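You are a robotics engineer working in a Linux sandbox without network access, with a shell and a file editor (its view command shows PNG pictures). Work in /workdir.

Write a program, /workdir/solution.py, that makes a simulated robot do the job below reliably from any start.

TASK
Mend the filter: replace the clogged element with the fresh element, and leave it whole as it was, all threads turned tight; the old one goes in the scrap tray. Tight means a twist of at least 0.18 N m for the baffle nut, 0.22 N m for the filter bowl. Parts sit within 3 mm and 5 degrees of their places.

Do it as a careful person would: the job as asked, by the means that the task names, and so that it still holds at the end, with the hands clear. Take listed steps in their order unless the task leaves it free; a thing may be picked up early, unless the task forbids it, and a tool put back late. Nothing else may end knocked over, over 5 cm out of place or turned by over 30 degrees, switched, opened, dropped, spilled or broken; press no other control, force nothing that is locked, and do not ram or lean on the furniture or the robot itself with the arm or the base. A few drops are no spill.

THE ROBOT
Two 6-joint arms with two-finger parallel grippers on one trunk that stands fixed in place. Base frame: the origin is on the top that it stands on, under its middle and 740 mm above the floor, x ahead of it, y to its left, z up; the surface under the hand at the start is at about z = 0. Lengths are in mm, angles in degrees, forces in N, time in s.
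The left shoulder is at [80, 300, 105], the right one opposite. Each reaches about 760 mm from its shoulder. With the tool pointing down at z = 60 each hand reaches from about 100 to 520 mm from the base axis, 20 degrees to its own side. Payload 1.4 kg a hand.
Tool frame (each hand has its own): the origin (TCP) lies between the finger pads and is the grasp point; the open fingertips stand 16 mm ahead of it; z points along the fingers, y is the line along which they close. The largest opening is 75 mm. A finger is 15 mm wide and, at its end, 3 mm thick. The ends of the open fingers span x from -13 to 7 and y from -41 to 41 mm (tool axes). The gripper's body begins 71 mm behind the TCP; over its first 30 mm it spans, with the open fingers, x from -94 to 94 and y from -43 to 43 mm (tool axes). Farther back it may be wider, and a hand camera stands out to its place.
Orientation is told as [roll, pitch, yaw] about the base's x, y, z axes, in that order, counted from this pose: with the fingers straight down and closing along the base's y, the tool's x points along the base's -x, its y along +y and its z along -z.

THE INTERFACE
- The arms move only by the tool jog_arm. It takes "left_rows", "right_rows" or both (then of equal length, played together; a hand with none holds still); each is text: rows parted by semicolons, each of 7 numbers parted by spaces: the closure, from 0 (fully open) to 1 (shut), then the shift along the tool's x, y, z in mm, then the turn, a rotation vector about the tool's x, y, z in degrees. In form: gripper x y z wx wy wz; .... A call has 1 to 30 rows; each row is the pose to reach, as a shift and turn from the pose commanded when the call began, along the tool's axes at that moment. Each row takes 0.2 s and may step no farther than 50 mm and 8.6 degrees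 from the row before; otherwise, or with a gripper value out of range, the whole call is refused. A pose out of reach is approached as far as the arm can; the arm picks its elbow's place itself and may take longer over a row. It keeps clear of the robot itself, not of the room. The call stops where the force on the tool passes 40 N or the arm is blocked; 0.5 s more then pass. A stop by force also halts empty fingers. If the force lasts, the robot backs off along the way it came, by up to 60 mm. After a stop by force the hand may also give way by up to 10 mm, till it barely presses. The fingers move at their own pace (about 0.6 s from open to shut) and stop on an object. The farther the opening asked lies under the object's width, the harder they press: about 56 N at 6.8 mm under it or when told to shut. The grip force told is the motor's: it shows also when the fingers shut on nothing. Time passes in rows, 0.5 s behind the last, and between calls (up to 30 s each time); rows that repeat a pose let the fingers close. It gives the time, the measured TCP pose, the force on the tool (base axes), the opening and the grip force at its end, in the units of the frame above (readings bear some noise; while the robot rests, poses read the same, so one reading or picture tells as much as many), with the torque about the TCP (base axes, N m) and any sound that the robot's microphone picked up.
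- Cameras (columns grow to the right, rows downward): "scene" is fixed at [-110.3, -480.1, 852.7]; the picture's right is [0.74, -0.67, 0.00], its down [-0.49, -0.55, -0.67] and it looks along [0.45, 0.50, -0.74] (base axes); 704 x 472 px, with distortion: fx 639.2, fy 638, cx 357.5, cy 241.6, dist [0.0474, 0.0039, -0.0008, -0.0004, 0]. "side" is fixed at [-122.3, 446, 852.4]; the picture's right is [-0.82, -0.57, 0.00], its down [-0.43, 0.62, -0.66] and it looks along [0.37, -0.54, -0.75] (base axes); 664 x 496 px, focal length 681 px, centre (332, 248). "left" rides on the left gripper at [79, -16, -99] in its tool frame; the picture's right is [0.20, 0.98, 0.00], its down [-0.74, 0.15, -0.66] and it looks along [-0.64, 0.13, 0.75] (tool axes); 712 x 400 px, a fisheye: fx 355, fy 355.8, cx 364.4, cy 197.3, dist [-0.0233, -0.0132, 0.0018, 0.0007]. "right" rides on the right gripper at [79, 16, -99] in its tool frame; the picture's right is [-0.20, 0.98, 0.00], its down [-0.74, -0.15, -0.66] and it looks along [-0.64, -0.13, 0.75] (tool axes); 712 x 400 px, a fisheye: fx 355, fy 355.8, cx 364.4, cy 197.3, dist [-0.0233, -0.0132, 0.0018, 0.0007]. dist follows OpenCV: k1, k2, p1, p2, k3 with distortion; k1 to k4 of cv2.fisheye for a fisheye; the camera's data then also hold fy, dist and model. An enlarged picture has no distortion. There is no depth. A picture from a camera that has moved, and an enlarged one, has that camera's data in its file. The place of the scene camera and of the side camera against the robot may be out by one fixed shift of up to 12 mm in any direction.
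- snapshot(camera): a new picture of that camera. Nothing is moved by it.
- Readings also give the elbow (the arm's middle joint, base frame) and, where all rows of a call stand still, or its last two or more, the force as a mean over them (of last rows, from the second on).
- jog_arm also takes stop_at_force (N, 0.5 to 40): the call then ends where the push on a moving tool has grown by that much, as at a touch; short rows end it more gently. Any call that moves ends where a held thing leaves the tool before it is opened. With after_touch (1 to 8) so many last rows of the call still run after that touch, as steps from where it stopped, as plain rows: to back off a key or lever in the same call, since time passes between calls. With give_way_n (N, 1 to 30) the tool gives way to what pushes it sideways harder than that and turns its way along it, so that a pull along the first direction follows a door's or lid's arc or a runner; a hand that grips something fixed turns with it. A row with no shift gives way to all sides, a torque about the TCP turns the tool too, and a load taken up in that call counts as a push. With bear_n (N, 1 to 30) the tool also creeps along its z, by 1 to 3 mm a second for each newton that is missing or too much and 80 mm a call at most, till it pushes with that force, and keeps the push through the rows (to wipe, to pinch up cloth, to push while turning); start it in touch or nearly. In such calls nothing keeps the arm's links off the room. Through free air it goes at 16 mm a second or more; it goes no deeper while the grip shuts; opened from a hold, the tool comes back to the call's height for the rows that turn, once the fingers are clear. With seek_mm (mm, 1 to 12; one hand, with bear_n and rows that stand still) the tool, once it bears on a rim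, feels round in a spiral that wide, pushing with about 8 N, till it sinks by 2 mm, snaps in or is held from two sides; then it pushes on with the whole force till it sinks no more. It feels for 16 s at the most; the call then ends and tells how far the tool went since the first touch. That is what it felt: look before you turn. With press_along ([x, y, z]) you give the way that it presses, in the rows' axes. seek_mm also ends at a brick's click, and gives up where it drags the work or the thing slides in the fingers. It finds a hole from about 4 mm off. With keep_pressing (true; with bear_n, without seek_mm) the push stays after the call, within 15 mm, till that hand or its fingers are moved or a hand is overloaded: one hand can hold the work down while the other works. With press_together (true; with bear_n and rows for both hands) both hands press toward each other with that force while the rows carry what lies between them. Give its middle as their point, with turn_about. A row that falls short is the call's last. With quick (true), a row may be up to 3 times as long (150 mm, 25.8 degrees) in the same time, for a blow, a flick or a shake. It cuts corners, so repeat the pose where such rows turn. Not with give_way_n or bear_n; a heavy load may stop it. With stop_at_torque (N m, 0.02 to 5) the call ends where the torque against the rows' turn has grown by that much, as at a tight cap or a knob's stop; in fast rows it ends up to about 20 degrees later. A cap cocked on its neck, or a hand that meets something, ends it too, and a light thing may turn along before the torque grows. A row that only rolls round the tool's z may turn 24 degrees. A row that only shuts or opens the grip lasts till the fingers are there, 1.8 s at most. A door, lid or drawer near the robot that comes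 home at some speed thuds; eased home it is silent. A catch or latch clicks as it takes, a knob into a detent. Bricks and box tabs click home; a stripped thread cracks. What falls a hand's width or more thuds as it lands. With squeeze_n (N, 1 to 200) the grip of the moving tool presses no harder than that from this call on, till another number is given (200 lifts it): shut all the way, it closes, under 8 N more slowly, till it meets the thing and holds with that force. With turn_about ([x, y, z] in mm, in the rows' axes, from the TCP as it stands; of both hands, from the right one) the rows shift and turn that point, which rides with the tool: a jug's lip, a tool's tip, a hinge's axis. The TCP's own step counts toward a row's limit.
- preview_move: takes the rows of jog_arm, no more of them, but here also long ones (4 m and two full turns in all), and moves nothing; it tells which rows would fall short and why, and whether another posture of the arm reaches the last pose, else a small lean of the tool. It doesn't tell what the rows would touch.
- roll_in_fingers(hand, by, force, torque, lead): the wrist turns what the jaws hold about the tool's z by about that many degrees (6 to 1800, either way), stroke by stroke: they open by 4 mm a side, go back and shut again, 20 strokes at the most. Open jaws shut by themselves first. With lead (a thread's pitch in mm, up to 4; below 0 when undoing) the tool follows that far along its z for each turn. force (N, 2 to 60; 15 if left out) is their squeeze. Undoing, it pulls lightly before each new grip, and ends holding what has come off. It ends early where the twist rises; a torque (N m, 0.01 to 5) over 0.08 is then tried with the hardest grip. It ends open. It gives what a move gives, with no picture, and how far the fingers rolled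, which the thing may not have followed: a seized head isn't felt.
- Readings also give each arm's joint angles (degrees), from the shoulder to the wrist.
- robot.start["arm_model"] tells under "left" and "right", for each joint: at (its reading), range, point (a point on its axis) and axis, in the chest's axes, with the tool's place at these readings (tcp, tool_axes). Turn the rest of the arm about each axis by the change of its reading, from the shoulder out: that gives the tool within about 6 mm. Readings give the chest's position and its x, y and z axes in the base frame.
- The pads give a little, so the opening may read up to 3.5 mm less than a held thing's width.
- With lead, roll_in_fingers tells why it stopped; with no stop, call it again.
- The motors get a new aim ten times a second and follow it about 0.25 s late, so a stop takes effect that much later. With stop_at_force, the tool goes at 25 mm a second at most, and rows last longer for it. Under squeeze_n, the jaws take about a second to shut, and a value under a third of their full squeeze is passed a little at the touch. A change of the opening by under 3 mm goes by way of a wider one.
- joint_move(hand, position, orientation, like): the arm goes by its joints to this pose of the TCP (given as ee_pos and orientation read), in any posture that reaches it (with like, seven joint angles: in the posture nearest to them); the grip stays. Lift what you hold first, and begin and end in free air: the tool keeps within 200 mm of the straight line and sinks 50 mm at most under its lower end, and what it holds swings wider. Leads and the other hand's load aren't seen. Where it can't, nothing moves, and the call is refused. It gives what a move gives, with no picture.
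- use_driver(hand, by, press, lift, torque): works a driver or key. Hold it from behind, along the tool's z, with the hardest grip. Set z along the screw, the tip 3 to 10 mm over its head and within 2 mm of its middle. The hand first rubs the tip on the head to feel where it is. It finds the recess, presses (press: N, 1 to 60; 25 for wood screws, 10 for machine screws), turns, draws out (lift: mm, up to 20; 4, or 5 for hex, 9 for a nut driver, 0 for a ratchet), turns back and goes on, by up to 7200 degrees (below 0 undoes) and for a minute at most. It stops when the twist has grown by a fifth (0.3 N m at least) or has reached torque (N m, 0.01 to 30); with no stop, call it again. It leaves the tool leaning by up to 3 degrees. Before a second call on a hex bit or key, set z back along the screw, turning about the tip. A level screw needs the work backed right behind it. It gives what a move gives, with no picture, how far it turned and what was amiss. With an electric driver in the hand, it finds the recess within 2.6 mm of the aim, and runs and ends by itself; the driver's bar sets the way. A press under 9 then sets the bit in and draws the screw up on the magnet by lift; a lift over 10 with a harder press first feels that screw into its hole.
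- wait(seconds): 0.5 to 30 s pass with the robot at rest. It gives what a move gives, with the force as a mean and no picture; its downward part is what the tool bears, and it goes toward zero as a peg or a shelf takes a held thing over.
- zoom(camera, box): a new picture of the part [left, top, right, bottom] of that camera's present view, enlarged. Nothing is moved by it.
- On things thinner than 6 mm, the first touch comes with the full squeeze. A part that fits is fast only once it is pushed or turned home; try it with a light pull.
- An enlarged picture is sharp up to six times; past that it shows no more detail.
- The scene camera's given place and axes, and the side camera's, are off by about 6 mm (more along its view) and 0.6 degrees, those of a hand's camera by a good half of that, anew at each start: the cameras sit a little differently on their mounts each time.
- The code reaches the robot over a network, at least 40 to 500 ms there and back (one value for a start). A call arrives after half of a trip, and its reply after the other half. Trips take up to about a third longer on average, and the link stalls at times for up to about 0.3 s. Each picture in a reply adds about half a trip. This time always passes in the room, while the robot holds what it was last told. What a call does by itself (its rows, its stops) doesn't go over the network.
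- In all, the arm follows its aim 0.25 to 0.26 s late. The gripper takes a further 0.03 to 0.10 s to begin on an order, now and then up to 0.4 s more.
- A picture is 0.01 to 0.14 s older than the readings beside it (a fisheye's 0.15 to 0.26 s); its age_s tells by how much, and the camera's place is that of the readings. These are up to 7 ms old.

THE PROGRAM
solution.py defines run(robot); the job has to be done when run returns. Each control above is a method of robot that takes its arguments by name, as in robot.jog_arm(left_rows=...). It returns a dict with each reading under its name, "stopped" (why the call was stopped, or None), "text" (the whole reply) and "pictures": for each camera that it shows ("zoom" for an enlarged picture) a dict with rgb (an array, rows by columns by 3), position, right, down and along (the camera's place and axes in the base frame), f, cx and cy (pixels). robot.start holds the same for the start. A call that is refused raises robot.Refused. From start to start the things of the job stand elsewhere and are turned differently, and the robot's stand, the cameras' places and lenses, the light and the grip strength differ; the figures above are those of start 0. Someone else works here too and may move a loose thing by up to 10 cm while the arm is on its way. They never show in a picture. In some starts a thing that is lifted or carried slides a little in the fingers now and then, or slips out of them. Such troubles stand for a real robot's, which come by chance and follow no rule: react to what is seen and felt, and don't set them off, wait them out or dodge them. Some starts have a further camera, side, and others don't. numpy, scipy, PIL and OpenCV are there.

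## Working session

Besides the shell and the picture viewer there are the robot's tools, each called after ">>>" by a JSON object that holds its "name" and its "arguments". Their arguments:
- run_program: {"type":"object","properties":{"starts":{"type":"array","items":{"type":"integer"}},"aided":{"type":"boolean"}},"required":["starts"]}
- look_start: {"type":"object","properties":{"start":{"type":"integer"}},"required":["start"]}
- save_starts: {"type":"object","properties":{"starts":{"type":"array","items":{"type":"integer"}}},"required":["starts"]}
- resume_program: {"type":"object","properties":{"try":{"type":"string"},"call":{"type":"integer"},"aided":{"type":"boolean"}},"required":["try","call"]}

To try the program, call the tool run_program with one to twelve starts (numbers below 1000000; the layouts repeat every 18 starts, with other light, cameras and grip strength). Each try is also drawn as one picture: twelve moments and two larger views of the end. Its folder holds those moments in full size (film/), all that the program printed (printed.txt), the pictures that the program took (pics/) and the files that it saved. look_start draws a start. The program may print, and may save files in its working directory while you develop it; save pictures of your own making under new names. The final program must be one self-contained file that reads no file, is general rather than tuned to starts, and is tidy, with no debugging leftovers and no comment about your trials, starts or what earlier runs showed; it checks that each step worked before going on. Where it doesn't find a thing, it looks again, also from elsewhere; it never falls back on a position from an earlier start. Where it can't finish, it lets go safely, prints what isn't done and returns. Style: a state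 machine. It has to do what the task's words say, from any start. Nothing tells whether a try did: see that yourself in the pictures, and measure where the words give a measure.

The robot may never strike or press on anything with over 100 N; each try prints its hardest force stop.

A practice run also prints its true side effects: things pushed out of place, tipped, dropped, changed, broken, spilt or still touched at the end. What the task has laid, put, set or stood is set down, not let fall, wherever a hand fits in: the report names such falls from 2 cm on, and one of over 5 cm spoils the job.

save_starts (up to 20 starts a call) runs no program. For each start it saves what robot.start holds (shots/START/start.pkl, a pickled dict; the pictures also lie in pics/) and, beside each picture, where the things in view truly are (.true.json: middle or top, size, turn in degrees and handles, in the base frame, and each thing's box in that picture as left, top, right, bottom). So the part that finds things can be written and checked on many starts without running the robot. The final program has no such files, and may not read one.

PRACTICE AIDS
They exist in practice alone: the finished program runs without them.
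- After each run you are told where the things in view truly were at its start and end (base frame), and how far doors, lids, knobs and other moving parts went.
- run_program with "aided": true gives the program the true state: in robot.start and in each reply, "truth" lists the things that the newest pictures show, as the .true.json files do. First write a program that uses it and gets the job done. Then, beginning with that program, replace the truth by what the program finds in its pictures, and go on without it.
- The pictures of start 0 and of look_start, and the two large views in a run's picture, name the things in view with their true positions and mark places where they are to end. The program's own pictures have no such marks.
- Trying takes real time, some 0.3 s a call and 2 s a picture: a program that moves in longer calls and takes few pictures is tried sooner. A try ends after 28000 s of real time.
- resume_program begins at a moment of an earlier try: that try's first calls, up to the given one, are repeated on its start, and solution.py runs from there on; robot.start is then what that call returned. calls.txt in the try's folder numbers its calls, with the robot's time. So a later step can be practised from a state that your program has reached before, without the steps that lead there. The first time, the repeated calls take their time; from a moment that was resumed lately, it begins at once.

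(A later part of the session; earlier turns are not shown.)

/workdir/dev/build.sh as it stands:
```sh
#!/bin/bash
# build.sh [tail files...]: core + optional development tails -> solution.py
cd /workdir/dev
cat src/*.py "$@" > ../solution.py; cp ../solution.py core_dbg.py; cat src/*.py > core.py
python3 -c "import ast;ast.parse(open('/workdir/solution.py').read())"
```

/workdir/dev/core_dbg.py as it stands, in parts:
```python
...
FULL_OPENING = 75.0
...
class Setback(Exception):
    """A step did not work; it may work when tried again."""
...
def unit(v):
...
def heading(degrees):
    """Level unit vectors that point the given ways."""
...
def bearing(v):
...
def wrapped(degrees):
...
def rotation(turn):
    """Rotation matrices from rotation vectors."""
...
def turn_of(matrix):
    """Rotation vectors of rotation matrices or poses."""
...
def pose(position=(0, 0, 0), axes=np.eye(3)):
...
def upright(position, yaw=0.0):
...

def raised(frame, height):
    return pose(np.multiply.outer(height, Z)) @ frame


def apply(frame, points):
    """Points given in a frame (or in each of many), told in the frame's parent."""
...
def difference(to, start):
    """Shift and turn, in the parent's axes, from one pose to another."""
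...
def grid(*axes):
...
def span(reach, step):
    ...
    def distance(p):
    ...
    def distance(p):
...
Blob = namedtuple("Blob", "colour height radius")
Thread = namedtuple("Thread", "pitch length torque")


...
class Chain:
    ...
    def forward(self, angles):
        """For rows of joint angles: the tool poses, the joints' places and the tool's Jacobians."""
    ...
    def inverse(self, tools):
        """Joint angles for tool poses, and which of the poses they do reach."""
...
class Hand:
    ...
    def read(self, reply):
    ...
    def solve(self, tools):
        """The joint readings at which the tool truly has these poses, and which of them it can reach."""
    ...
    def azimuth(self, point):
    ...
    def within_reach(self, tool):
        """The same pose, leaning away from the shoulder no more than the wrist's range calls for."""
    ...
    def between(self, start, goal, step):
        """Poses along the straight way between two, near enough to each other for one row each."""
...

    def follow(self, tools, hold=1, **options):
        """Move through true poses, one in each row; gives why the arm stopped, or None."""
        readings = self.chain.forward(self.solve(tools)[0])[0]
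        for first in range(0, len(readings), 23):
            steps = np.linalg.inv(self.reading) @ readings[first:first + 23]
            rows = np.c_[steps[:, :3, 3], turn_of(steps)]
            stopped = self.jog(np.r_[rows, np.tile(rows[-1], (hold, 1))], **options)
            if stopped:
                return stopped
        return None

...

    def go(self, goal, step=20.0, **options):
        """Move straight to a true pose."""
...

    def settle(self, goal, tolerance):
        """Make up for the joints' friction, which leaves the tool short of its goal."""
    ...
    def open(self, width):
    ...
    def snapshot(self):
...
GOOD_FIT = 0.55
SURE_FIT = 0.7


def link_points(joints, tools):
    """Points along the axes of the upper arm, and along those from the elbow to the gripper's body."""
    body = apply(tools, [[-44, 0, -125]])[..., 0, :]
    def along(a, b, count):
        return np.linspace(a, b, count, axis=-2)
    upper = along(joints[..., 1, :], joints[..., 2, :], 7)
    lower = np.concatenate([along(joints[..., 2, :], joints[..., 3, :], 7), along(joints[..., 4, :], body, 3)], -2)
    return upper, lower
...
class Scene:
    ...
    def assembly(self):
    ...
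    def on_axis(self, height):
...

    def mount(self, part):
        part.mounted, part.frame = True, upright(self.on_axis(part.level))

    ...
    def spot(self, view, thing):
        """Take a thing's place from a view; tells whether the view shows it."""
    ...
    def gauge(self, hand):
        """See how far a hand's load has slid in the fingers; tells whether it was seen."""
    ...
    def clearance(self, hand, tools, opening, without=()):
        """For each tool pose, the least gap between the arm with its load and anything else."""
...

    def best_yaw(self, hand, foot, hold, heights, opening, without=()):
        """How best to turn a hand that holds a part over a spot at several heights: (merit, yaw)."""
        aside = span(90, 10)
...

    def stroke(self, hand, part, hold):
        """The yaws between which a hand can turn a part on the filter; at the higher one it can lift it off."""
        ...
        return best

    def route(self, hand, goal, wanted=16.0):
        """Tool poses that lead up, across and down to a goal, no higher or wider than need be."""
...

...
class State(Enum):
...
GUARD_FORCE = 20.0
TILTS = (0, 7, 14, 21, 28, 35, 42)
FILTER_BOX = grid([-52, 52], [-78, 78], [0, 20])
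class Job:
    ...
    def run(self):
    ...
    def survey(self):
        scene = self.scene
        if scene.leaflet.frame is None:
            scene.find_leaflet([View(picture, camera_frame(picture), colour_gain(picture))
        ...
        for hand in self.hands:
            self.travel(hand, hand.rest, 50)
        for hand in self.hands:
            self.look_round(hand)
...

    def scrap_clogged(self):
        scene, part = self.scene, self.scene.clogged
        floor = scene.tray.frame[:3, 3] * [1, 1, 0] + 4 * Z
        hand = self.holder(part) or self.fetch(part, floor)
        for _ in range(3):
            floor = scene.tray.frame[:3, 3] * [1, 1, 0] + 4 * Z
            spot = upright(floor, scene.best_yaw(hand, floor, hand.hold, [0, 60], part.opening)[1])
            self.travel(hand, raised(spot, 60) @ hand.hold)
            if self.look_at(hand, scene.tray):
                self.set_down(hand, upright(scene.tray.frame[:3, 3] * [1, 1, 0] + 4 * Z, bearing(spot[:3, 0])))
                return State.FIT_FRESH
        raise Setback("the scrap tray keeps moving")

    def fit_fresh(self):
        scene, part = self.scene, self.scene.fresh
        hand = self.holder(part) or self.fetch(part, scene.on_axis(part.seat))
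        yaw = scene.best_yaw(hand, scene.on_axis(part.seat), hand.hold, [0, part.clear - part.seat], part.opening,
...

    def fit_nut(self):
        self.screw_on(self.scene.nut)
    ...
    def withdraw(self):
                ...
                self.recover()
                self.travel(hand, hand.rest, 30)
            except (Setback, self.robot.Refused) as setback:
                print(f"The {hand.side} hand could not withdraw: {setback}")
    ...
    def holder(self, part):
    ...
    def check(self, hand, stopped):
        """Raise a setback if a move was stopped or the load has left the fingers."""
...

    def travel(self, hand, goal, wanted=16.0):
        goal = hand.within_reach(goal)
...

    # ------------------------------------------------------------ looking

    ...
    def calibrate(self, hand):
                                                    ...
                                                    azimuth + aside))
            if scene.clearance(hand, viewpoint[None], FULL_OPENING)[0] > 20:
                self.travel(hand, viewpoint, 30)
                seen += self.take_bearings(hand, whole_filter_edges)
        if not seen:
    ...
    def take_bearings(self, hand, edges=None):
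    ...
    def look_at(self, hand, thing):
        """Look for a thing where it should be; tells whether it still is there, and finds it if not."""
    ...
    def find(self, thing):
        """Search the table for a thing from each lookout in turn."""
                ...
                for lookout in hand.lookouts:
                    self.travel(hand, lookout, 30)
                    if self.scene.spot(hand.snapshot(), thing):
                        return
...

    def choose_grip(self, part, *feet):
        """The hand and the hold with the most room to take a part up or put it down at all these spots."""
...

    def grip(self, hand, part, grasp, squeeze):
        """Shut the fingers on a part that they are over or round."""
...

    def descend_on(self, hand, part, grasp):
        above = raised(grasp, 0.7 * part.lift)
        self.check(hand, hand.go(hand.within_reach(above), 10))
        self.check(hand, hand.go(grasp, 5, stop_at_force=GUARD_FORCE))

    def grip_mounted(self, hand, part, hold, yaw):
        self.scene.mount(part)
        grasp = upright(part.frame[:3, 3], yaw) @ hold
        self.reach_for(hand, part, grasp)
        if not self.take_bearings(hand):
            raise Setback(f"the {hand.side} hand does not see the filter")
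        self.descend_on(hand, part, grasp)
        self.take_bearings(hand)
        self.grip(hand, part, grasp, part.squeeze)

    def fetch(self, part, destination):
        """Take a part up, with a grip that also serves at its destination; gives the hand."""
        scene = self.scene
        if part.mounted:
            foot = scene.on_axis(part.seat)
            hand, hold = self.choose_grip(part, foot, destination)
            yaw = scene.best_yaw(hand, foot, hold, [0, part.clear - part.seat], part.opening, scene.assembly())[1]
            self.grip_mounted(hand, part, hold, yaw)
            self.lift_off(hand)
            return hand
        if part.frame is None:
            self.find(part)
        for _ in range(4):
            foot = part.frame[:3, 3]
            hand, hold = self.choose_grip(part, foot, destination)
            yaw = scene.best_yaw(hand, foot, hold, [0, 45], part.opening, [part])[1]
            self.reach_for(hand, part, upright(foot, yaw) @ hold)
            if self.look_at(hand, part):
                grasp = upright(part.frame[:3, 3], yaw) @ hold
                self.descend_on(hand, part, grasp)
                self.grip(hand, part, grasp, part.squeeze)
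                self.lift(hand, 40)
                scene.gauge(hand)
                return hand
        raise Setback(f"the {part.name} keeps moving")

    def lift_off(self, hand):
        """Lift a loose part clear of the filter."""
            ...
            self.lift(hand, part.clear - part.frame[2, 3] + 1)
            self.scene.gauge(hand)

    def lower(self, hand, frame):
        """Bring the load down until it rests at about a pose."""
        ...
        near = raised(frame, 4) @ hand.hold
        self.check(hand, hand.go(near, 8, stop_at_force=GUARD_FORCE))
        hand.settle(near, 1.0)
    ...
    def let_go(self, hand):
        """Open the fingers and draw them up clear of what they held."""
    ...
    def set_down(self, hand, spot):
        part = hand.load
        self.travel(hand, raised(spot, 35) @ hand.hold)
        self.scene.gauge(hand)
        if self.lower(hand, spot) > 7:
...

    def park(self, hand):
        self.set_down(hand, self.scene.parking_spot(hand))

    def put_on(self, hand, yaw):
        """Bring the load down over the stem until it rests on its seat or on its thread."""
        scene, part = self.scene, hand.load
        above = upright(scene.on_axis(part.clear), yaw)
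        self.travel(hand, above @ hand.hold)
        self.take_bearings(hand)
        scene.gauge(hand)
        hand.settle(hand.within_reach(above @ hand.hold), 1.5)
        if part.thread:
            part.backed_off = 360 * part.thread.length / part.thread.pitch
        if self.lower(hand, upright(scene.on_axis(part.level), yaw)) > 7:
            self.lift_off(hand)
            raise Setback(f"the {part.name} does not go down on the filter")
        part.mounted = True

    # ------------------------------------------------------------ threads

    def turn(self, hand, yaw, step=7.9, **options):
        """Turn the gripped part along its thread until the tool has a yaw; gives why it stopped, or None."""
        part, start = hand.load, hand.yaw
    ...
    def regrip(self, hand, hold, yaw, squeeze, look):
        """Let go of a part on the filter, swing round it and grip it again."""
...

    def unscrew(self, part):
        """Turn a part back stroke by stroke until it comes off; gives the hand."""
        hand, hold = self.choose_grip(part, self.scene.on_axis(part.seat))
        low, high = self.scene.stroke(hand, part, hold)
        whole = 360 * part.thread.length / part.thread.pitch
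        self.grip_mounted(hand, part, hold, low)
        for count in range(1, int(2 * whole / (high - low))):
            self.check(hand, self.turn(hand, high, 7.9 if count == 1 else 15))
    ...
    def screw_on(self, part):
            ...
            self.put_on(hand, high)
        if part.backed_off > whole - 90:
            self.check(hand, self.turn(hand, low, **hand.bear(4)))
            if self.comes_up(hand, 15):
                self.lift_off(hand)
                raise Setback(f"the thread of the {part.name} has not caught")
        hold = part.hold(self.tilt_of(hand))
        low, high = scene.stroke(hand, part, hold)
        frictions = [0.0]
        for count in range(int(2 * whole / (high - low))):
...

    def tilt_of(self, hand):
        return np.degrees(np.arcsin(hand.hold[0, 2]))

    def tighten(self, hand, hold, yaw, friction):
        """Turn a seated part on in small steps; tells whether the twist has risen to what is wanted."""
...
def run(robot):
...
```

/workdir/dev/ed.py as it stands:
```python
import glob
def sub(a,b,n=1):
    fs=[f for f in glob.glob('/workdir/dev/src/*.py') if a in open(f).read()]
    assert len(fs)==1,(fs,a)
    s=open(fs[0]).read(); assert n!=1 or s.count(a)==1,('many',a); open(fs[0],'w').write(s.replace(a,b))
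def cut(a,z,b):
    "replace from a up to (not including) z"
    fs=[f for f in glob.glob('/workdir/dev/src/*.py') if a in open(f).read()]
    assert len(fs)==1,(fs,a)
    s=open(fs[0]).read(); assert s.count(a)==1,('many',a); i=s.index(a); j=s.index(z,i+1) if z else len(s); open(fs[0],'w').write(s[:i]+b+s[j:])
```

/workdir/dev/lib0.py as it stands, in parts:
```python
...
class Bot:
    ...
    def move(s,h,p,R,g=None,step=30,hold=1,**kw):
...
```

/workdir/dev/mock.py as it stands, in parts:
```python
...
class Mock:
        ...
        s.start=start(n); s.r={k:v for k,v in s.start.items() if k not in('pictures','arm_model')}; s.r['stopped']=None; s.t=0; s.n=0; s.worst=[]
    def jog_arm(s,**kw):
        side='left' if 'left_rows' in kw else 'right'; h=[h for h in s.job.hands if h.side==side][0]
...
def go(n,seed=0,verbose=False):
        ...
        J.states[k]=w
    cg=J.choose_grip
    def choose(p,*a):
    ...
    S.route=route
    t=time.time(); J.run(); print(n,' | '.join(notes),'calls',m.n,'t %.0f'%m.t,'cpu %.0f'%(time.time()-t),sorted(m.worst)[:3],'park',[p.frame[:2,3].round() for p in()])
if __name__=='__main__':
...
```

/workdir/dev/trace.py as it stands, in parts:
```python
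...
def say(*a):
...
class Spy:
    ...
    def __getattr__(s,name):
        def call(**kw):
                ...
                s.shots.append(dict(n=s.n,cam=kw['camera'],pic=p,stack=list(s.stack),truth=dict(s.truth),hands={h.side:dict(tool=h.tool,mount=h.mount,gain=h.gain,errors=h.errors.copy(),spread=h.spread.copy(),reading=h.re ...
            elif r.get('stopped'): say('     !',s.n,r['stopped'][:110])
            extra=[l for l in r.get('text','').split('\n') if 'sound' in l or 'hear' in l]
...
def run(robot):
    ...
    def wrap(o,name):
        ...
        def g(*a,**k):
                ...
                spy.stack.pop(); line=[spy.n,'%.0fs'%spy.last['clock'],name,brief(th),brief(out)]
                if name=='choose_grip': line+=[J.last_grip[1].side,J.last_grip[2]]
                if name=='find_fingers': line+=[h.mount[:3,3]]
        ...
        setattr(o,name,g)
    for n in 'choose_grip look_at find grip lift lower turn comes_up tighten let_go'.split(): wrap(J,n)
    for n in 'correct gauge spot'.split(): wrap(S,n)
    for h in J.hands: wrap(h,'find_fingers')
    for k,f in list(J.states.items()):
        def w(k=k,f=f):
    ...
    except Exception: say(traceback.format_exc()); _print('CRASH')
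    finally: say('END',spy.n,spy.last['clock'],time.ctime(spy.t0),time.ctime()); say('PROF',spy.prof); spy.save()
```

```bash
cd /workdir/dev; cp -r src src_025; python3 - <<'E'
from ed import *
# ---- arm
cut('    def follow(self, tools, hold=1','    def go(self, goal','''    def rows_to(self, readings):
        steps = np.linalg.inv(self.reading) @ readings
        return np.c_[steps[:, :3, 3], turn_of(steps)]

    def in_words(self, rows):
        text = "; ".join(" ".join(f"{value:.3f}" for value in (self.closure, *row)) for row in rows)
        return {self.side + "_rows": text}

    def preview(self, tools):
        """What the robot says of a way through true poses; it knows where it would meet itself."""
        readings = self.chain.forward(self.solve(tools)[0])[0]
        return self.robot.preview_move(**self.in_words(self.rows_to(readings)))["text"]

    def follow(self, tools, hold=1, **options):
        """Move through true poses, one in each row; gives why the arm stopped, or None."""
        readings = self.chain.forward(self.solve(tools)[0])[0]
        for first in range(0, len(readings), 23):
            rows = self.rows_to(readings[first:first + 23])
            stopped = self.jog(np.r_[rows, np.tile(rows[-1], (hold, 1))], **options)
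            if stopped:
                return stopped
        return None

    def jog(self, rows, **options):
        reply = self.robot.jog_arm(**self.in_words(rows), **options)
        self.read(reply)
        return reply["stopped"]

''')
# ---- scene
sub('''SURE_FIT = 0.7
''','''SURE_FIT = 0.7
ROOMY = 14.0

# A way for a hand to have a part: the part's pose, and the tool's pose in the part's frame.
Stance = namedtuple("Stance", "merit hand frame hold")


def ranked(stances):
    return sorted(stances, key=lambda stance: -stance.merit)
''')
cut('    def best_yaw(self','    def stroke(self','''    def stances(self, hand, part, hold, foot):
        """The ways in which a hand can put a part on a spot or take it from there, the roomiest first."""
        on_filter = np.linalg.norm((foot - self.on_axis(0))[:2]) < 15 and foot[2] > 30
        if on_filter and part.thread:
            low, high = self.stroke(hand, part, hold)
            merit = (high - low) / 10 - 2 - max(abs(tilt_of(hold)) - 14, 0)
            return [Stance(merit, hand, upright(foot, low if part.mounted else high), hold)] if merit > 0 else []
        aside = span(90, 10)
        frames = upright(foot, hand.azimuth(foot) + aside)
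        heights = np.array([[0], [part.clear - part.seat if on_filter else 45]])
        gaps = self.clearance(hand, (raised(frames, heights) @ hold).reshape(-1, 4, 4), part.opening,
                              [part, *(self.assembly() if on_filter else [])]).reshape(2, -1).min(0)
        merits = np.minimum(gaps, 12 + 0.2 * np.minimum(gaps - 12, 40)) - 0.03 * np.abs(aside)
        return ranked(Stance(merit, hand, frame, hold) for merit, frame in zip(merits, frames) if merit > 0)

''')
cut('    def route(self',None,'''    def route(self, hand, goal, wanted, then):
        """Tool poses that lead up, across and down to a goal, no higher or wider than need be, or None.

        The robot must also be able to go on from the goal through some further poses.
        """
        start = hand.tool
        way = (goal - start)[:3, 3] * [1, 1, 0]
        opening = hand.opening if hand.load else FULL_OPENING * (1 - hand.closure)
        best_cost, best = np.inf, None
        for rise, aside in sorted(product((0, 15, 35, 60, 90), (0, 60, -60, 120, -120)), key=lambda o: o[0] + abs(o[1]) / 2):
            detour = rise + abs(aside) / 2
            if detour >= best_cost:
                break
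            level = max(start[2, 3], goal[2, 3]) + rise
            ends = [raised(end, level - end[2, 3]) for end in (start, goal)]
            across = hand.between(*ends, 5.0)
            middle = pose(aside * np.cross(Z, unit(way))) @ across[(len(across) - 1) // 2]
            corners = [start, *(hand.within_reach(corner) for corner in (ends[0], middle, ends[1])), goal]
            tools = np.concatenate([hand.between(a, b, 18.0) for a, b in zip(corners, corners[1:])
                                    if np.abs(difference(a, b)).max() > 0.5] + [goal[None]])
            gaps = self.clearance(hand, tools, opening)
            allowed = min(3.0, gaps[0] - 2, gaps[-1] - 2)
            cost = detour + 0.5 * (np.maximum(wanted - gaps, 0) ** 2).sum()
            if gaps.min() >= max(allowed, -30) and cost < best_cost:
                every = len(tools) // 22 + 1
                if "fall short" not in hand.preview(np.array([*tools[::every], goal, *then])):
                    best_cost, best = cost, tools
        return best

    def parking(self, hand):
        """Ways for a hand to set its load down on a bare patch of table near the filter."""
        part = hand.load
        spots = grid(np.arange(100, 420, 15.0), span(360, 15), [0])
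        reach = np.linalg.norm(spots - hand.chain.base, axis=1)
        low = self.distance(spots + 3 * Z, [part])
        room = self.distance(spots + 30 * Z, [part, self.leaflet])
        merits = (np.minimum(low, 70) + np.minimum(room, 115) - 0.25 * np.linalg.norm(spots - self.on_axis(0), axis=1)
                  - 0.5 * np.maximum(np.abs(reach - 260) - 50, 0))
        best = [index for index in np.argsort(-merits) if low[index] > part.radius + 20][:90:5]
        return ranked(stance._replace(merit=min(stance.merit, ROOMY) + 0.1 * merits[index]) for index in best
                      for stance in self.stances(hand, part, hand.hold, spots[index])[:3])
''')
sub('''def raised(frame, height):''','''def tilt_of(hold):
    return np.degrees(np.arctan2(hold[0, 2], -hold[2, 2]))


def raised(frame, height):''')
# ---- job
sub('TILTS = (0, 7, 14, 21, 28, 35, 42)','TILTS = (-35, -25, -15, 0, 7, 14, 21, 28, 35, 42)\nLEEWAY = pose(4 * heading(np.arange(0, 360, 90.0)))')
cut('    def scrap_clogged(self):','    def fit_nut(self):','''    def scrap_clogged(self):
        scene, part = self.scene, self.scene.clogged
        hand = self.holder(part) or self.fetch(part, scene.tray_floor())
        for _ in range(3):
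            stance = self.approach(scene.stances(hand, part, hand.hold, scene.tray_floor()), 60)
            if self.look_at(hand, scene.tray):
                self.set_down(hand, upright(scene.tray_floor(), bearing(stance.frame[:3, 0])))
                return State.FIT_FRESH
        raise Setback("the scrap tray keeps moving")

    def fit_fresh(self):
        hand = self.put_on(self.scene.fresh)
        self.let_go(hand)
        return State.FIT_NUT

''')
sub('''    def mount(self, part):''','''    def tray_floor(self):
        return self.tray.frame[:3, 3] * [1, 1, 0] + 4 * Z

    def mount(self, part):''')
cut('    def travel(self, hand','    # ------------------------------------------------------------ looking','''    def move(self, hand, tools, **options):
        """Go through poses in free air, and see that the hand gets to the last one."""
        self.check(hand, hand.follow(tools, **options))
        miss = np.linalg.norm((tools[-1] - hand.tool)[:3, 3])
        if miss > 15:
            raise Setback(f"the {hand.side} hand has stopped {miss:.0f} mm short")

    def travel(self, hand, goal, wanted=16.0, then=()):
        """Bring a hand to a pose round whatever is in the way; tells whether there was a way."""
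        goal = hand.within_reach(goal)
        way = self.scene.route(hand, goal, wanted, then)
        if way is not None and np.abs(difference(goal, hand.tool)).max() > 3:
            self.move(hand, way)
        return way is not None

    def rest(self, hand, wanted=30.0):
        if np.abs(difference(hand.rest, hand.tool)).max() > 30 and not self.travel(hand, hand.rest, wanted):
            raise Setback(f"the {hand.side} hand finds no way back")

    def use(self, hand):
        """Send the other hand out of the way."""
        for other in self.hands:
            if other is not hand:
                self.rest(other)

    def approach(self, stances, height, opening=None):
        """Bring a hand over the first of some stances that the robot can get down to; gives that stance."""
        for stance in stances:
            hand, target = stance.hand, stance.frame @ stance.hold
            self.use(hand)
            if "no clear posture" not in hand.preview(target[None]):
                if opening and abs(hand.opening - opening) > 3:
                    hand.open(opening)
                if self.travel(hand, raised(target, height), then=LEEWAY @ target):
                    return stance
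        raise Setback("no hand can get there")

    def lift(self, hand, height):
        self.move(hand, hand.between(hand.tool, hand.within_reach(raised(hand.tool, height)), 10))

''')
sub('''            self.travel(hand, hand.rest, 50)
''','''            self.rest(hand, 50)
''')
sub('''                self.travel(hand, hand.rest, 30)
''','''                self.rest(hand)
''')
sub('''            if scene.clearance(hand, viewpoint[None], FULL_OPENING)[0] > 20:
                self.travel(hand, viewpoint, 30)
''','''            if scene.clearance(hand, viewpoint[None], FULL_OPENING)[0] > 20 and self.travel(hand, viewpoint, 30):
''')
sub('''                    self.travel(hand, lookout, 30)
                    if self.scene.spot(hand.snapshot(), thing):''','''                    if self.travel(hand, lookout, 30) and self.scene.spot(hand.snapshot(), thing):''')
cut('    def choose_grip(self','    def grip(self, hand','''    def grips(self, part, destination):
        """The ways to take a part up, best first; those that do not serve at its destination count for less."""
        scene, stances = self.scene, []
        foot = part.frame[:3, 3]
        for hand, tilt in product(self.hands, TILTS):
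            hold = part.hold(tilt)
            here = scene.stances(hand, part, hold, foot)
            there = here and scene.stances(hand, part, hold, destination)
            reach = np.linalg.norm([foot, destination] - hand.chain.base, axis=1).mean()
            penalty = 0.09 * abs(tilt) + 0.008 * reach + 3 * self.failures[part, hand, tilt] + (0 if there else 9)
            ceiling = min(there[0].merit, ROOMY) if there else ROOMY
            stances += [stance._replace(merit=min(stance.merit, ceiling) + 0.01 * stance.merit - penalty) for stance in here]
        return ranked(stances)

    def reach_for(self, part, destination):
        """Bring a hand's open fingers over a part; gives the stance."""
        stance = self.approach(self.grips(part, destination), part.lift, part.opening)
        self.last_grip = part, stance.hand, round(tilt_of(stance.hold))
        return stance

''')
cut('    def descend_on(self','    def lift_off(self','''    def descend_on(self, hand, part, grasp):
        self.move(hand, hand.between(hand.tool, hand.within_reach(raised(grasp, 0.7 * part.lift)), 10))
        self.move(hand, hand.between(hand.tool, grasp, 5), stop_at_force=GUARD_FORCE)

    def grip_mounted(self, part, destination):
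        """Grip a part that is on the filter; gives the stance."""
        self.scene.mount(part)
        stance = self.reach_for(part, destination)
        hand, grasp = stance.hand, stance.frame @ stance.hold
        if not self.take_bearings(hand):
            raise Setback(f"the {hand.side} hand does not see the filter")
        self.descend_on(hand, part, grasp)
        self.take_bearings(hand)
        self.grip(hand, part, grasp, part.squeeze)
        return stance

    def pick_up(self, part, destination):
        """Take a part from the table; gives the hand."""
        if part.frame is None:
            self.find(part)
        for _ in range(4):
            stance = self.reach_for(part, destination)
            hand = stance.hand
            if self.look_at(hand, part):
                grasp = upright(part.frame[:3, 3], bearing(stance.frame[:3, 0])) @ stance.hold
                if "fall short" not in hand.preview(grasp[None]):
                    self.descend_on(hand, part, grasp)
                    self.grip(hand, part, grasp, part.squeeze)
                    self.lift(hand, 40)
                    self.scene.gauge(hand)
                    return hand
        raise Setback(f"the {part.name} keeps moving")

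    def fetch(self, part, destination):
        """Get a part into a hand, with a hold that serves at its destination; gives the hand."""
        for _ in range(3):
            hand = self.holder(part)
            if part.mounted:
                hand = self.grip_mounted(part, destination).hand
                self.lift_off(hand)
            hand = hand or self.pick_up(part, destination)
            if self.scene.stances(hand, part, hand.hold, destination):
                return hand
            self.park(hand)
        raise Setback(f"no hand can carry the {part.name} to its place")

''')
sub('''        hand = self.holder(part) or self.fetch(part, scene.tray_floor())''','''        hand = self.fetch(part, scene.tray_floor())''')
sub('''        self.check(hand, hand.go(near, 8, stop_at_force=GUARD_FORCE))''','''        self.move(hand, hand.between(hand.tool, near, 8), stop_at_force=GUARD_FORCE)''')
sub('''        self.travel(hand, raised(spot, 35) @ hand.hold)
        self.scene.gauge(hand)''','''        self.scene.gauge(hand)''')
cut('    def park(self, hand):','    # ------------------------------------------------------------ threads','''    def park(self, hand):
        self.set_down(hand, self.approach(self.scene.parking(hand), 35).frame)

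    def put_on(self, part):
        """Bring a part down over the stem until it rests on its seat or on its thread; gives the hand."""
        scene, seat = self.scene, self.scene.on_axis(part.seat)
        hand = self.fetch(part, seat)
        home = self.approach(scene.stances(hand, part, hand.hold, seat), part.clear - part.seat).frame
        if not self.take_bearings(hand):
            self.park(hand)
            raise Setback(f"the {hand.side} hand does not see the filter")
        scene.gauge(hand)
        hand.settle(hand.within_reach(raised(home, part.clear - part.seat) @ hand.hold), 1.5)
        if part.thread:
            part.backed_off = part.thread.whole
        if self.lower(hand, raised(home, part.level - part.seat)) > 7:
            self.lift_off(hand)
            raise Setback(f"the {part.name} does not go down on the filter")
        part.mounted = True
        return hand

''')
cut('    def unscrew(self, part):','        for count in range(1, int(2','''    def unscrew(self, part):
        """Turn a part back stroke by stroke until it comes off; gives the hand."""
        _, hand, _, hold = self.grip_mounted(part, self.scene.on_axis(part.seat))
        low, high = self.scene.stroke(hand, part, hold)
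        whole = part.thread.whole
''')
cut('''        scene = self.scene
        seat, whole =''','        if part.backed_off > whole - 90','''        scene, whole = self.scene, part.thread.whole
        hand = self.grip_mounted(part, scene.on_axis(part.seat)).hand if part.mounted else self.put_on(part)
        hold = part.hold(tilt_of(hand.hold))
        low, high = scene.stroke(hand, part, hold)
''')
sub('''        hold = part.hold(self.tilt_of(hand))
        low, high = scene.stroke(hand, part, hold)
''','')
sub('''        if part.backed_off > whole - 90:
''','''        if part.backed_off > whole - 90:
            if hand.yaw < high - 30:
                self.regrip(hand, hold, high, part.squeeze, False)
''')
cut('    def tilt_of(self, hand):','    def tighten(self','')
sub('''Thread = namedtuple("Thread", "pitch length torque")
''','''

class Thread(namedtuple("Thread", "pitch length torque")):
    @property
    def whole(self):
        """The turn from its first catch to its seat."""
        return 360 * self.length / self.pitch
''')
E
python3 - <<'E'
import re
s=open('/workdir/dev/mock.py').read()
s=s.replace("    def jog_arm(s,**kw):","""    def preview_move(s,**kw):
        side='left' if 'left_rows' in kw else 'right'; h=[h for h in s.job.hands if h.side==side][0]; s.pv=getattr(s,'pv',0)+1
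        rows=np.array([[float(v) for v in r.split()] for r in kw[side+'_rows'].split(';')]); assert len(rows)<=30
        B=h.reading@pose(rows[:,1:4],rotation(rows[:,4:])); JO=h.chain.forward(h.chain.inverse(B)[0])[1]; m=-1 if side=='left' else 1
        def seg(p,a,b):
            d=b-a; t=np.clip(((p-a)*d).sum(-1)/(d*d).sum(-1),0,1); return np.linalg.norm(p-a-t[...,None]*d,axis=-1)
        P=apply(B,[[-11,34,-11],[-11,-34,-11],[-8,46,-64],[-8,-46,-64],[83,18*m,-139]])
        g=np.minimum.reduce([seg(P,JO[:,None,1],JO[:,None,2])+17]+[seg(P,o.chain.base,o.chain.base+Z*(38 if o is h else 200)) for o in s.job.hands]).min(1)-83
        return dict(text='ok' if g.min()>0 else 'fall short'+(' no clear posture' if g[-1]<0 else ''))
    def jog_arm(s,**kw):""")
i=s.index("    cg=J.choose_grip"); j=s.index("    t=time.time(); J.run()")
s=s[:i]+"""    cg=J.reach_for
    def choose(p,*a):
        st=cg(p,*a); h=st.hand; notes.append('%s:%s%.0f/%.0f'%(p.name.split()[p.name[0] in'fb' and p.name[1]!='r'][:3],h.side[0],tilt_of(st.hold),wrapped(bearing(st.frame[:3,0])-h.azimuth(st.frame[:3,3])))); return st
    J.reach_for=choose; rt=S.route
    def route(h,*a):
        t=rt(h,*a)
        if t is not None: c=S.clearance(h,t,h.opening); m.worst.append((round(c.min()),m.state,h.side[0]))
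        return t
    S.route=route
"""+s[j:].replace("'calls',m.n,","'calls',m.n,'pv',m.pv,")
open('/workdir/dev/mock.py','w').write(s)
E
./build.sh; (python3 mock.py '[17,2,7]' 1 > m0.txt 2>&1 & python3 mock.py '[11,0,16]' 1 > m1.txt 2>&1; wait); cat m0.txt m1.txt
```

```text
The filter is mended.
17 bow:r7/-88 | nut:r0/-88 | clo:l14/0 | fre:l42/-50 | nut:r0/0 | bow:r7/0 calls 255 pv 55 t 628 cpu 28 [(14, 'FIT_BOWL', 'r'), (14, 'FIT_FRESH', 'l'), (14, 'FIT_NUT', 'r')] park []
The filter is mended.
2 bow:r0/-88 | nut:r0/-88 | clo:l0/0 | fre:r35/30 | nut:r0/-10 | bow:r0/0 calls 259 pv 65 t 635 cpu 39 [(-24, 'SURVEY', 'l'), (14, 'FIT_BOWL', 'r'), (14, 'FIT_FRESH', 'r')] park []
The filter is mended.
7 bow:r0/-88 | nut:r0/-88 | clo:r14/0 | fre:r0/30 | nut:r0/0 | bow:r0/0 calls 251 pv 51 t 608 cpu 26 [(10, 'REMOVE_BOWL', 'r'), (14, 'FIT_BOWL', 'r'), (14, 'FIT_FRESH', 'r')] park []
The filter is mended.
11 bow:r0/-88 | nut:r0/-88 | clo:l7/0 | fre:l35/-60 | nut:r0/0 | bow:r0/-10 calls 260 pv 69 t 641 cpu 27 [(14, 'FIT_BOWL', 'r'), (14, 'FIT_FRESH', 'l'), (14, 'FIT_NUT', 'r')] park []
The filter is mended.
0 bow:r7/-88 | nut:r0/-88 | clo:l14/0 | fre:r0/30 | nut:r0/0 | bow:r7/0 calls 256 pv 54 t 623 cpu 28 [(14, 'FIT_BOWL', 'r'), (14, 'FIT_FRESH', 'r'), (14, 'FIT_NUT', 'r')] park []
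The filter is mended.
16 bow:r0/-88 | nut:r0/-88 | clo:r14/0 | fre:r0/20 | nut:r0/0 | bow:r0/0 calls 251 pv 51 t 607 cpu 26 [(10, 'REMOVE_BOWL', 'r'), (14, 'FIT_BOWL', 'r'), (14, 'FIT_FRESH', 'r')] park []
```

```bash
cd /workdir/dev; python3 - <<'E'
s=open('trace.py').read()
s=s.replace("if name=='choose_grip': line+=[J.last_grip[1].side,J.last_grip[2]]","if name=='approach' and out!='!': line+=[out.hand.side,'tilt %.0f aside %.0f merit %.0f rank %d'%(tilt_of(out.hold),wrapped(bearing(out.frame[:3,0])-out.hand.azimuth(out.frame[:3,3])),out.merit,[x is out for x in a[0]].index(True))]")
s=s.replace("'choose_grip look_at","'approach look_at")
s=s.replace("    for k,f in list(J.states.items()):","""    mv=J.move
    def move(h,tools,**k):
        try: mv(h,tools,**k)
        finally:
            d=difference(h.tool,tools[-1])
            if np.abs(d[:3]).max()>7 or np.abs(d[3:]).max()>4: say('     miss',spy.n,spy.stack[-1],d,[k for k in spy.last if k[:4] not in('left','righ','ches') and k not in('clock','text','stopped','truth','pictures')])
    J.move=move
    for k,f in list(J.states.items()):""")
s=s.replace("            elif r.get('stopped'):","            elif name=='preview_move':\n                if 'fall short' in r['text']: say('     pv',s.n,r['text'].split('(')[1][:150])\n            elif r.get('stopped'):")
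s=s.replace("say('PROF',spy.prof); ","")
open('trace.py','w').write(s)
E
./build.sh trace.py
```

```text
(no output)
```

>>> {"name": "run_program", "arguments": {"starts": [53,47,38,39,40,41,42,44,45,46,48,49], "aided": true}}

```text
start 53: the program ran to its end; ended at 116 s after 72 calls; force stops 0; side effects: filter bowl is still touched; picture: runs/028_start53/film.png
truly, at the start (base frame, mm): fresh element middle [137.0, -254.0, 20.0], turned -75.0 degrees; baffle nut middle [280.0, -60.0, 99.0], turned -90.0 degrees; filter bowl middle [280.0, -60.0, 99.0], turned -90.0 degrees; clogged element middle [280.0, -60.0, 70.0], turned -90.0 degrees; scrap tray top [290.0, 160.0, 4.0], turned -90.0 degrees; scrap tray middle [290.0, 160.0, 13.0], turned -90.0 degrees; leaflet middle [606.0, -99.0, 133.0], turned -96.0 degrees
truly, at the end (base frame, mm): fresh element middle [137.0, -254.0, 20.0], turned -75.0 degrees; baffle nut middle [280.0, -60.0, 99.0], turned -90.0 degrees; filter bowl middle [280.0, -60.0, 99.0], turned -90.0 degrees; clogged element middle [280.0, -60.0, 70.0], turned -90.0 degrees; scrap tray top [290.0, 160.0, 4.0], turned -90.0 degrees; scrap tray middle [290.0, 160.0, 13.0], turned -90.0 degrees; leaflet middle [606.0, -99.0, 133.0], turned -96.0 degrees
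solution.py:1489: RuntimeWarning: divide by zero encountered in scalar divide
  for count in range(1, int(2 * whole / (high - low))):
CRASH

start 47: the program ran to its end; ended at 813 s after 475 calls; force stops 0; side effects: none; picture: runs/028_start47/film.png
truly, at the start (base frame, mm): fresh element middle [146.0, -235.0, 20.0], turned -163.0 degrees; baffle nut middle [180.0, -60.0, 99.0], turned -90.0 degrees; filter bowl middle [180.0, -60.0, 99.0], turned -90.0 degrees; clogged element middle [180.0, -60.0, 70.0], turned -90.0 degrees; scrap tray top [190.0, 160.0, 4.0], turned -90.0 degrees; leaflet middle [455.0, -118.0, 133.0], turned -85.0 degrees; scrap tray middle [190.0, 160.0, 13.0], turned -90.0 degrees
truly, at the end (base frame, mm): fresh element middle [180.0, -60.0, 70.0], turned -106.0 degrees; baffle nut middle [180.0, -60.0, 99.0], turned 2.0 degrees; filter bowl middle [180.0, -60.0, 99.0], turned 16.0 degrees; clogged element middle [197.0, 156.0, 24.0], turned -64.0 degrees; scrap tray top [190.0, 160.0, 4.0], turned -90.0 degrees; scrap tray middle [190.0, 160.0, 13.0], turned -90.0 degrees; leaflet middle [455.0, -118.0, 133.0], turned -85.0 degrees
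Setback in 'put the fresh element in': the left hand has stopped 18 mm short
The filter is mended.

start 38: the program ran to its end; ended at 778 s after 445 calls; force stops 0; side effects: none; picture: runs/028_start38/film.png
truly, at the start (base frame, mm): fresh element middle [59.0, -68.0, 20.0], turned 98.0 degrees; baffle nut middle [180.0, -10.0, 99.0], turned -90.0 degrees; filter bowl middle [180.0, -10.0, 99.0], turned -90.0 degrees; clogged element middle [180.0, -10.0, 70.0], turned -90.0 degrees; scrap tray top [190.0, 210.0, 4.0], turned -90.0 degrees; scrap tray middle [190.0, 210.0, 13.0], turned -90.0 degrees; leaflet middle [391.0, 44.0, 133.0], turned -85.0 degrees
truly, at the end (base frame, mm): fresh element middle [180.0, -10.0, 70.0], turned 49.0 degrees; baffle nut middle [180.0, -10.0, 99.0], turned 8.0 degrees; filter bowl middle [180.0, -10.0, 99.0], turned -54.0 degrees; clogged element middle [192.0, 211.0, 24.0], turned -46.0 degrees; scrap tray top [190.0, 210.0, 4.0], turned -90.0 degrees; scrap tray middle [190.0, 210.0, 13.0], turned -90.0 degrees; leaflet middle [390.0, 44.0, 133.0], turned -85.0 degrees
The filter is mended.

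start 39: the program ran to its end; ended at 810 s after 444 calls; force stops 0; side effects: none; picture: runs/028_start39/film.png
truly, at the start (base frame, mm): fresh element middle [197.0, -160.0, 20.0], turned -177.0 degrees; baffle nut middle [280.0, -10.0, 99.0], turned -90.0 degrees; filter bowl middle [280.0, -10.0, 99.0], turned -90.0 degrees; clogged element middle [280.0, -10.0, 70.0], turned -90.0 degrees; scrap tray top [290.0, 210.0, 4.0], turned -90.0 degrees; scrap tray middle [290.0, 210.0, 13.0], turned -90.0 degrees; leaflet middle [478.0, 9.0, 133.0], turned -91.0 degrees
truly, at the end (base frame, mm): fresh element middle [279.0, -10.0, 70.0], turned -90.0 degrees; baffle nut middle [280.0, -10.0, 99.0], turned 47.0 degrees; filter bowl middle [280.0, -10.0, 99.0], turned 38.0 degrees; clogged element middle [291.0, 211.0, 24.0], turned -57.0 degrees; scrap tray top [290.0, 210.0, 4.0], turned -90.0 degrees; scrap tray middle [290.0, 210.0, 13.0], turned -90.0 degrees
Setback in 'take the baffle nut off': the grip on the baffle nut is 32 mm wide
The filter is mended.

start 40: the program ran to its end; ended at 728 s after 397 calls; force stops 0; side effects: none; picture: runs/028_start40/film.png
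truly, at the start (base frame, mm): fresh element middle [274.0, -221.0, 20.0], turned 144.0 degrees; baffle nut middle [230.0, -110.0, 99.0], turned -90.0 degrees; filter bowl middle [230.0, -110.0, 99.0], turned -90.0 degrees; clogged element middle [230.0, -110.0, 70.0], turned -90.0 degrees; scrap tray top [240.0, 110.0, 4.0], turned -90.0 degrees; leaflet middle [510.0, -205.0, 133.0], turned -104.0 degrees; scrap tray middle [240.0, 110.0, 13.0], turned -90.0 degrees
truly, at the end (base frame, mm): fresh element middle [230.0, -110.0, 70.0], turned 123.0 degrees; baffle nut middle [230.0, -110.0, 99.0], turned 1.0 degrees; filter bowl middle [230.0, -110.0, 99.0], turned 45.0 degrees; clogged element middle [240.0, 111.0, 24.0], turned -71.0 degrees; scrap tray top [240.0, 110.0, 4.0], turned -90.0 degrees; scrap tray middle [240.0, 110.0, 13.0], turned -90.0 degrees; leaflet middle [510.0, -205.0, 133.0], turned -104.0 degrees
The filter is mended.

start 41: the program ran to its end; ended at 935 s after 418 calls; force stops 0; side effects: none; picture: runs/028_start41/film.png
truly, at the start (base frame, mm): fresh element middle [169.0, -119.0, 20.0], turned -60.0 degrees; baffle nut middle [280.0, -10.0, 99.0], turned -90.0 degrees; filter bowl middle [280.0, -10.0, 99.0], turned -90.0 degrees; clogged element middle [280.0, -10.0, 70.0], turned -90.0 degrees; scrap tray top [290.0, 210.0, 4.0], turned -90.0 degrees; scrap tray middle [290.0, 210.0, 13.0], turned -90.0 degrees; leaflet middle [627.0, -60.0, 133.0], turned -85.0 degrees
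truly, at the end (base frame, mm): fresh element middle [279.0, -10.0, 70.0], turned -136.0 degrees; baffle nut middle [280.0, -10.0, 99.0], turned -1.0 degrees; filter bowl middle [280.0, -10.0, 99.0], turned 25.0 degrees; clogged element middle [292.0, 212.0, 24.0], turned -58.0 degrees; scrap tray top [290.0, 210.0, 4.0], turned -90.0 degrees; scrap tray middle [290.0, 210.0, 13.0], turned -90.0 degrees
The filter is mended.

start 42: the program ran to its end; ended at 1037 s after 589 calls; force stops 0; side effects: none; picture: runs/028_start42/film.png
truly, at the start (base frame, mm): fresh element middle [366.0, -116.0, 20.0], turned 38.0 degrees; baffle nut middle [280.0, -10.0, 99.0], turned -90.0 degrees; filter bowl middle [280.0, -10.0, 99.0], turned -90.0 degrees; clogged element middle [280.0, -10.0, 70.0], turned -90.0 degrees; scrap tray top [290.0, 210.0, 4.0], turned -90.0 degrees; scrap tray middle [290.0, 210.0, 13.0], turned -90.0 degrees; leaflet middle [583.0, -7.0, 133.0], turned -82.0 degrees
truly, at the end (base frame, mm): fresh element middle [280.0, -10.0, 70.0], turned -9.0 degrees; baffle nut middle [280.0, -10.0, 99.0], turned 18.0 degrees; filter bowl middle [280.0, -10.0, 99.0], turned -57.0 degrees; clogged element middle [292.0, 210.0, 24.0], turned 14.0 degrees; scrap tray top [290.0, 210.0, 4.0], turned -90.0 degrees; scrap tray middle [290.0, 210.0, 13.0], turned -90.0 degrees
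The filter is mended.

start 44: the program ran to its end; ended at 789 s after 439 calls; force stops 0; side effects: none; picture: runs/028_start44/film.png
truly, at the start (base frame, mm): fresh element middle [224.0, -116.0, 20.0], turned 2.0 degrees; baffle nut middle [280.0, -10.0, 99.0], turned -90.0 degrees; filter bowl middle [280.0, -10.0, 99.0], turned -90.0 degrees; clogged element middle [280.0, -10.0, 70.0], turned -90.0 degrees; scrap tray top [290.0, 210.0, 4.0], turned -90.0 degrees; scrap tray middle [290.0, 210.0, 13.0], turned -90.0 degrees; leaflet middle [529.0, 96.0, 133.0], turned -72.0 degrees
truly, at the end (base frame, mm): fresh element middle [280.0, -10.0, 70.0], turned 7.0 degrees; baffle nut middle [280.0, -10.0, 99.0], turned 39.0 degrees; filter bowl middle [280.0, -10.0, 99.0], turned -5.0 degrees; clogged element middle [291.0, 211.0, 24.0], turned -55.0 degrees; scrap tray top [290.0, 210.0, 4.0], turned -90.0 degrees; scrap tray middle [290.0, 210.0, 13.0], turned -90.0 degrees; leaflet middle [529.0, 96.0, 133.0], turned -72.0 degrees
The filter is mended.

start 45: the program ran to its end; ended at 731 s after 403 calls; force stops 0; side effects: none; picture: runs/028_start45/film.png
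truly, at the start (base frame, mm): fresh element middle [265.0, -134.0, 20.0], turned -141.0 degrees; baffle nut middle [280.0, -10.0, 99.0], turned -90.0 degrees; filter bowl middle [280.0, -10.0, 99.0], turned -90.0 degrees; clogged element middle [280.0, -10.0, 70.0], turned -90.0 degrees; scrap tray top [290.0, 210.0, 4.0], turned -90.0 degrees; scrap tray middle [290.0, 210.0, 13.0], turned -90.0 degrees; leaflet middle [500.0, -35.0, 133.0], turned -89.0 degrees
truly, at the end (base frame, mm): fresh element middle [280.0, -10.0, 70.0], turned 178.0 degrees; baffle nut middle [280.0, -10.0, 99.0], turned 3.0 degrees; filter bowl middle [280.0, -10.0, 99.0], turned -65.0 degrees; clogged element middle [290.0, 210.0, 24.0], turned -57.0 degrees; scrap tray top [290.0, 210.0, 4.0], turned -90.0 degrees; scrap tray middle [290.0, 210.0, 13.0], turned -90.0 degrees
The filter is mended.

start 46: the program ran to its end; ended at 754 s after 398 calls; force stops 0; side effects: none; picture: runs/028_start46/film.png
truly, at the start (base frame, mm): fresh element middle [174.0, -126.0, 20.0], turned -112.0 degrees; baffle nut middle [230.0, -10.0, 99.0], turned -90.0 degrees; filter bowl middle [230.0, -10.0, 99.0], turned -90.0 degrees; clogged element middle [230.0, -10.0, 70.0], turned -90.0 degrees; scrap tray top [240.0, 210.0, 4.0], turned -90.0 degrees; scrap tray middle [240.0, 210.0, 13.0], turned -90.0 degrees; leaflet middle [470.0, 7.0, 133.0], turned -86.0 degrees
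truly, at the end (base frame, mm): fresh element middle [230.0, -10.0, 70.0], turned -107.0 degrees; baffle nut middle [230.0, -10.0, 99.0], turned 2.0 degrees; filter bowl middle [230.0, -10.0, 99.0], turned 54.0 degrees; clogged element middle [239.0, 212.0, 24.0], turned -55.0 degrees; scrap tray top [240.0, 210.0, 4.0], turned -90.0 degrees; scrap tray middle [240.0, 210.0, 13.0], turned -90.0 degrees
The filter is mended.

start 48: the program ran to its end; ended at 520 s after 302 calls; force stops 0; side effects: none; picture: runs/028_start48/film.png
truly, at the start (base frame, mm): fresh element middle [168.0, -110.0, 20.0], turned 66.0 degrees; baffle nut middle [230.0, 40.0, 99.0], turned -90.0 degrees; filter bowl middle [230.0, 40.0, 99.0], turned -90.0 degrees; clogged element middle [230.0, 40.0, 70.0], turned -90.0 degrees; scrap tray top [240.0, 260.0, 4.0], turned -90.0 degrees; scrap tray middle [240.0, 260.0, 13.0], turned -90.0 degrees; leaflet middle [492.0, -83.0, 133.0], turned -84.0 degrees
truly, at the end (base frame, mm): fresh element middle [230.0, 40.0, 70.0], turned 159.0 degrees; baffle nut middle [407.0, 280.0, 9.0], turned -15.0 degrees; filter bowl middle [106.0, 88.0, 49.0], turned -160.0 degrees; clogged element middle [240.0, 261.0, 24.0], turned -47.0 degrees; scrap tray top [240.0, 260.0, 4.0], turned -90.0 degrees; scrap tray middle [240.0, 260.0, 13.0], turned -90.0 degrees; leaflet middle [492.0, -83.0, 133.0], turned -84.0 degrees
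Setback in 'take the filter bowl off': the left hand does not see the filter
Setback in 'screw the baffle nut on tight': the right hand finds no way back
Setback in 'screw the baffle nut on tight': the right hand finds no way back
Setback in 'screw the baffle nut on tight': the right hand finds no way back
Setback in 'screw the baffle nut on tight': the right hand finds no way back
Setback in 'screw the baffle nut on tight': the right hand finds no way back
The right hand could not withdraw: the right hand finds no way back
Not done: screw the baffle nut on tight; screw the filter bowl on tight

start 49: the program ran to its end; ended at 856 s after 410 calls; force stops 0; side effects: none; picture: runs/028_start49/film.png
truly, at the start (base frame, mm): fresh element middle [163.0, -80.0, 20.0], turned 19.0 degrees; baffle nut middle [280.0, -110.0, 99.0], turned -90.0 degrees; filter bowl middle [280.0, -110.0, 99.0], turned -90.0 degrees; clogged element middle [280.0, -110.0, 70.0], turned -90.0 degrees; scrap tray top [290.0, 110.0, 4.0], turned -90.0 degrees; scrap tray middle [290.0, 110.0, 13.0], turned -90.0 degrees; leaflet middle [626.0, -180.0, 133.0], turned -84.0 degrees
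truly, at the end (base frame, mm): fresh element middle [280.0, -111.0, 70.0], turned -5.0 degrees; baffle nut middle [280.0, -110.0, 99.0], turned -7.0 degrees; filter bowl middle [280.0, -110.0, 99.0], turned 51.0 degrees; clogged element middle [289.0, 110.0, 24.0], turned -73.0 degrees; scrap tray top [290.0, 110.0, 4.0], turned -90.0 degrees; scrap tray middle [290.0, 110.0, 13.0], turned -90.0 degrees
The filter is mended.
```

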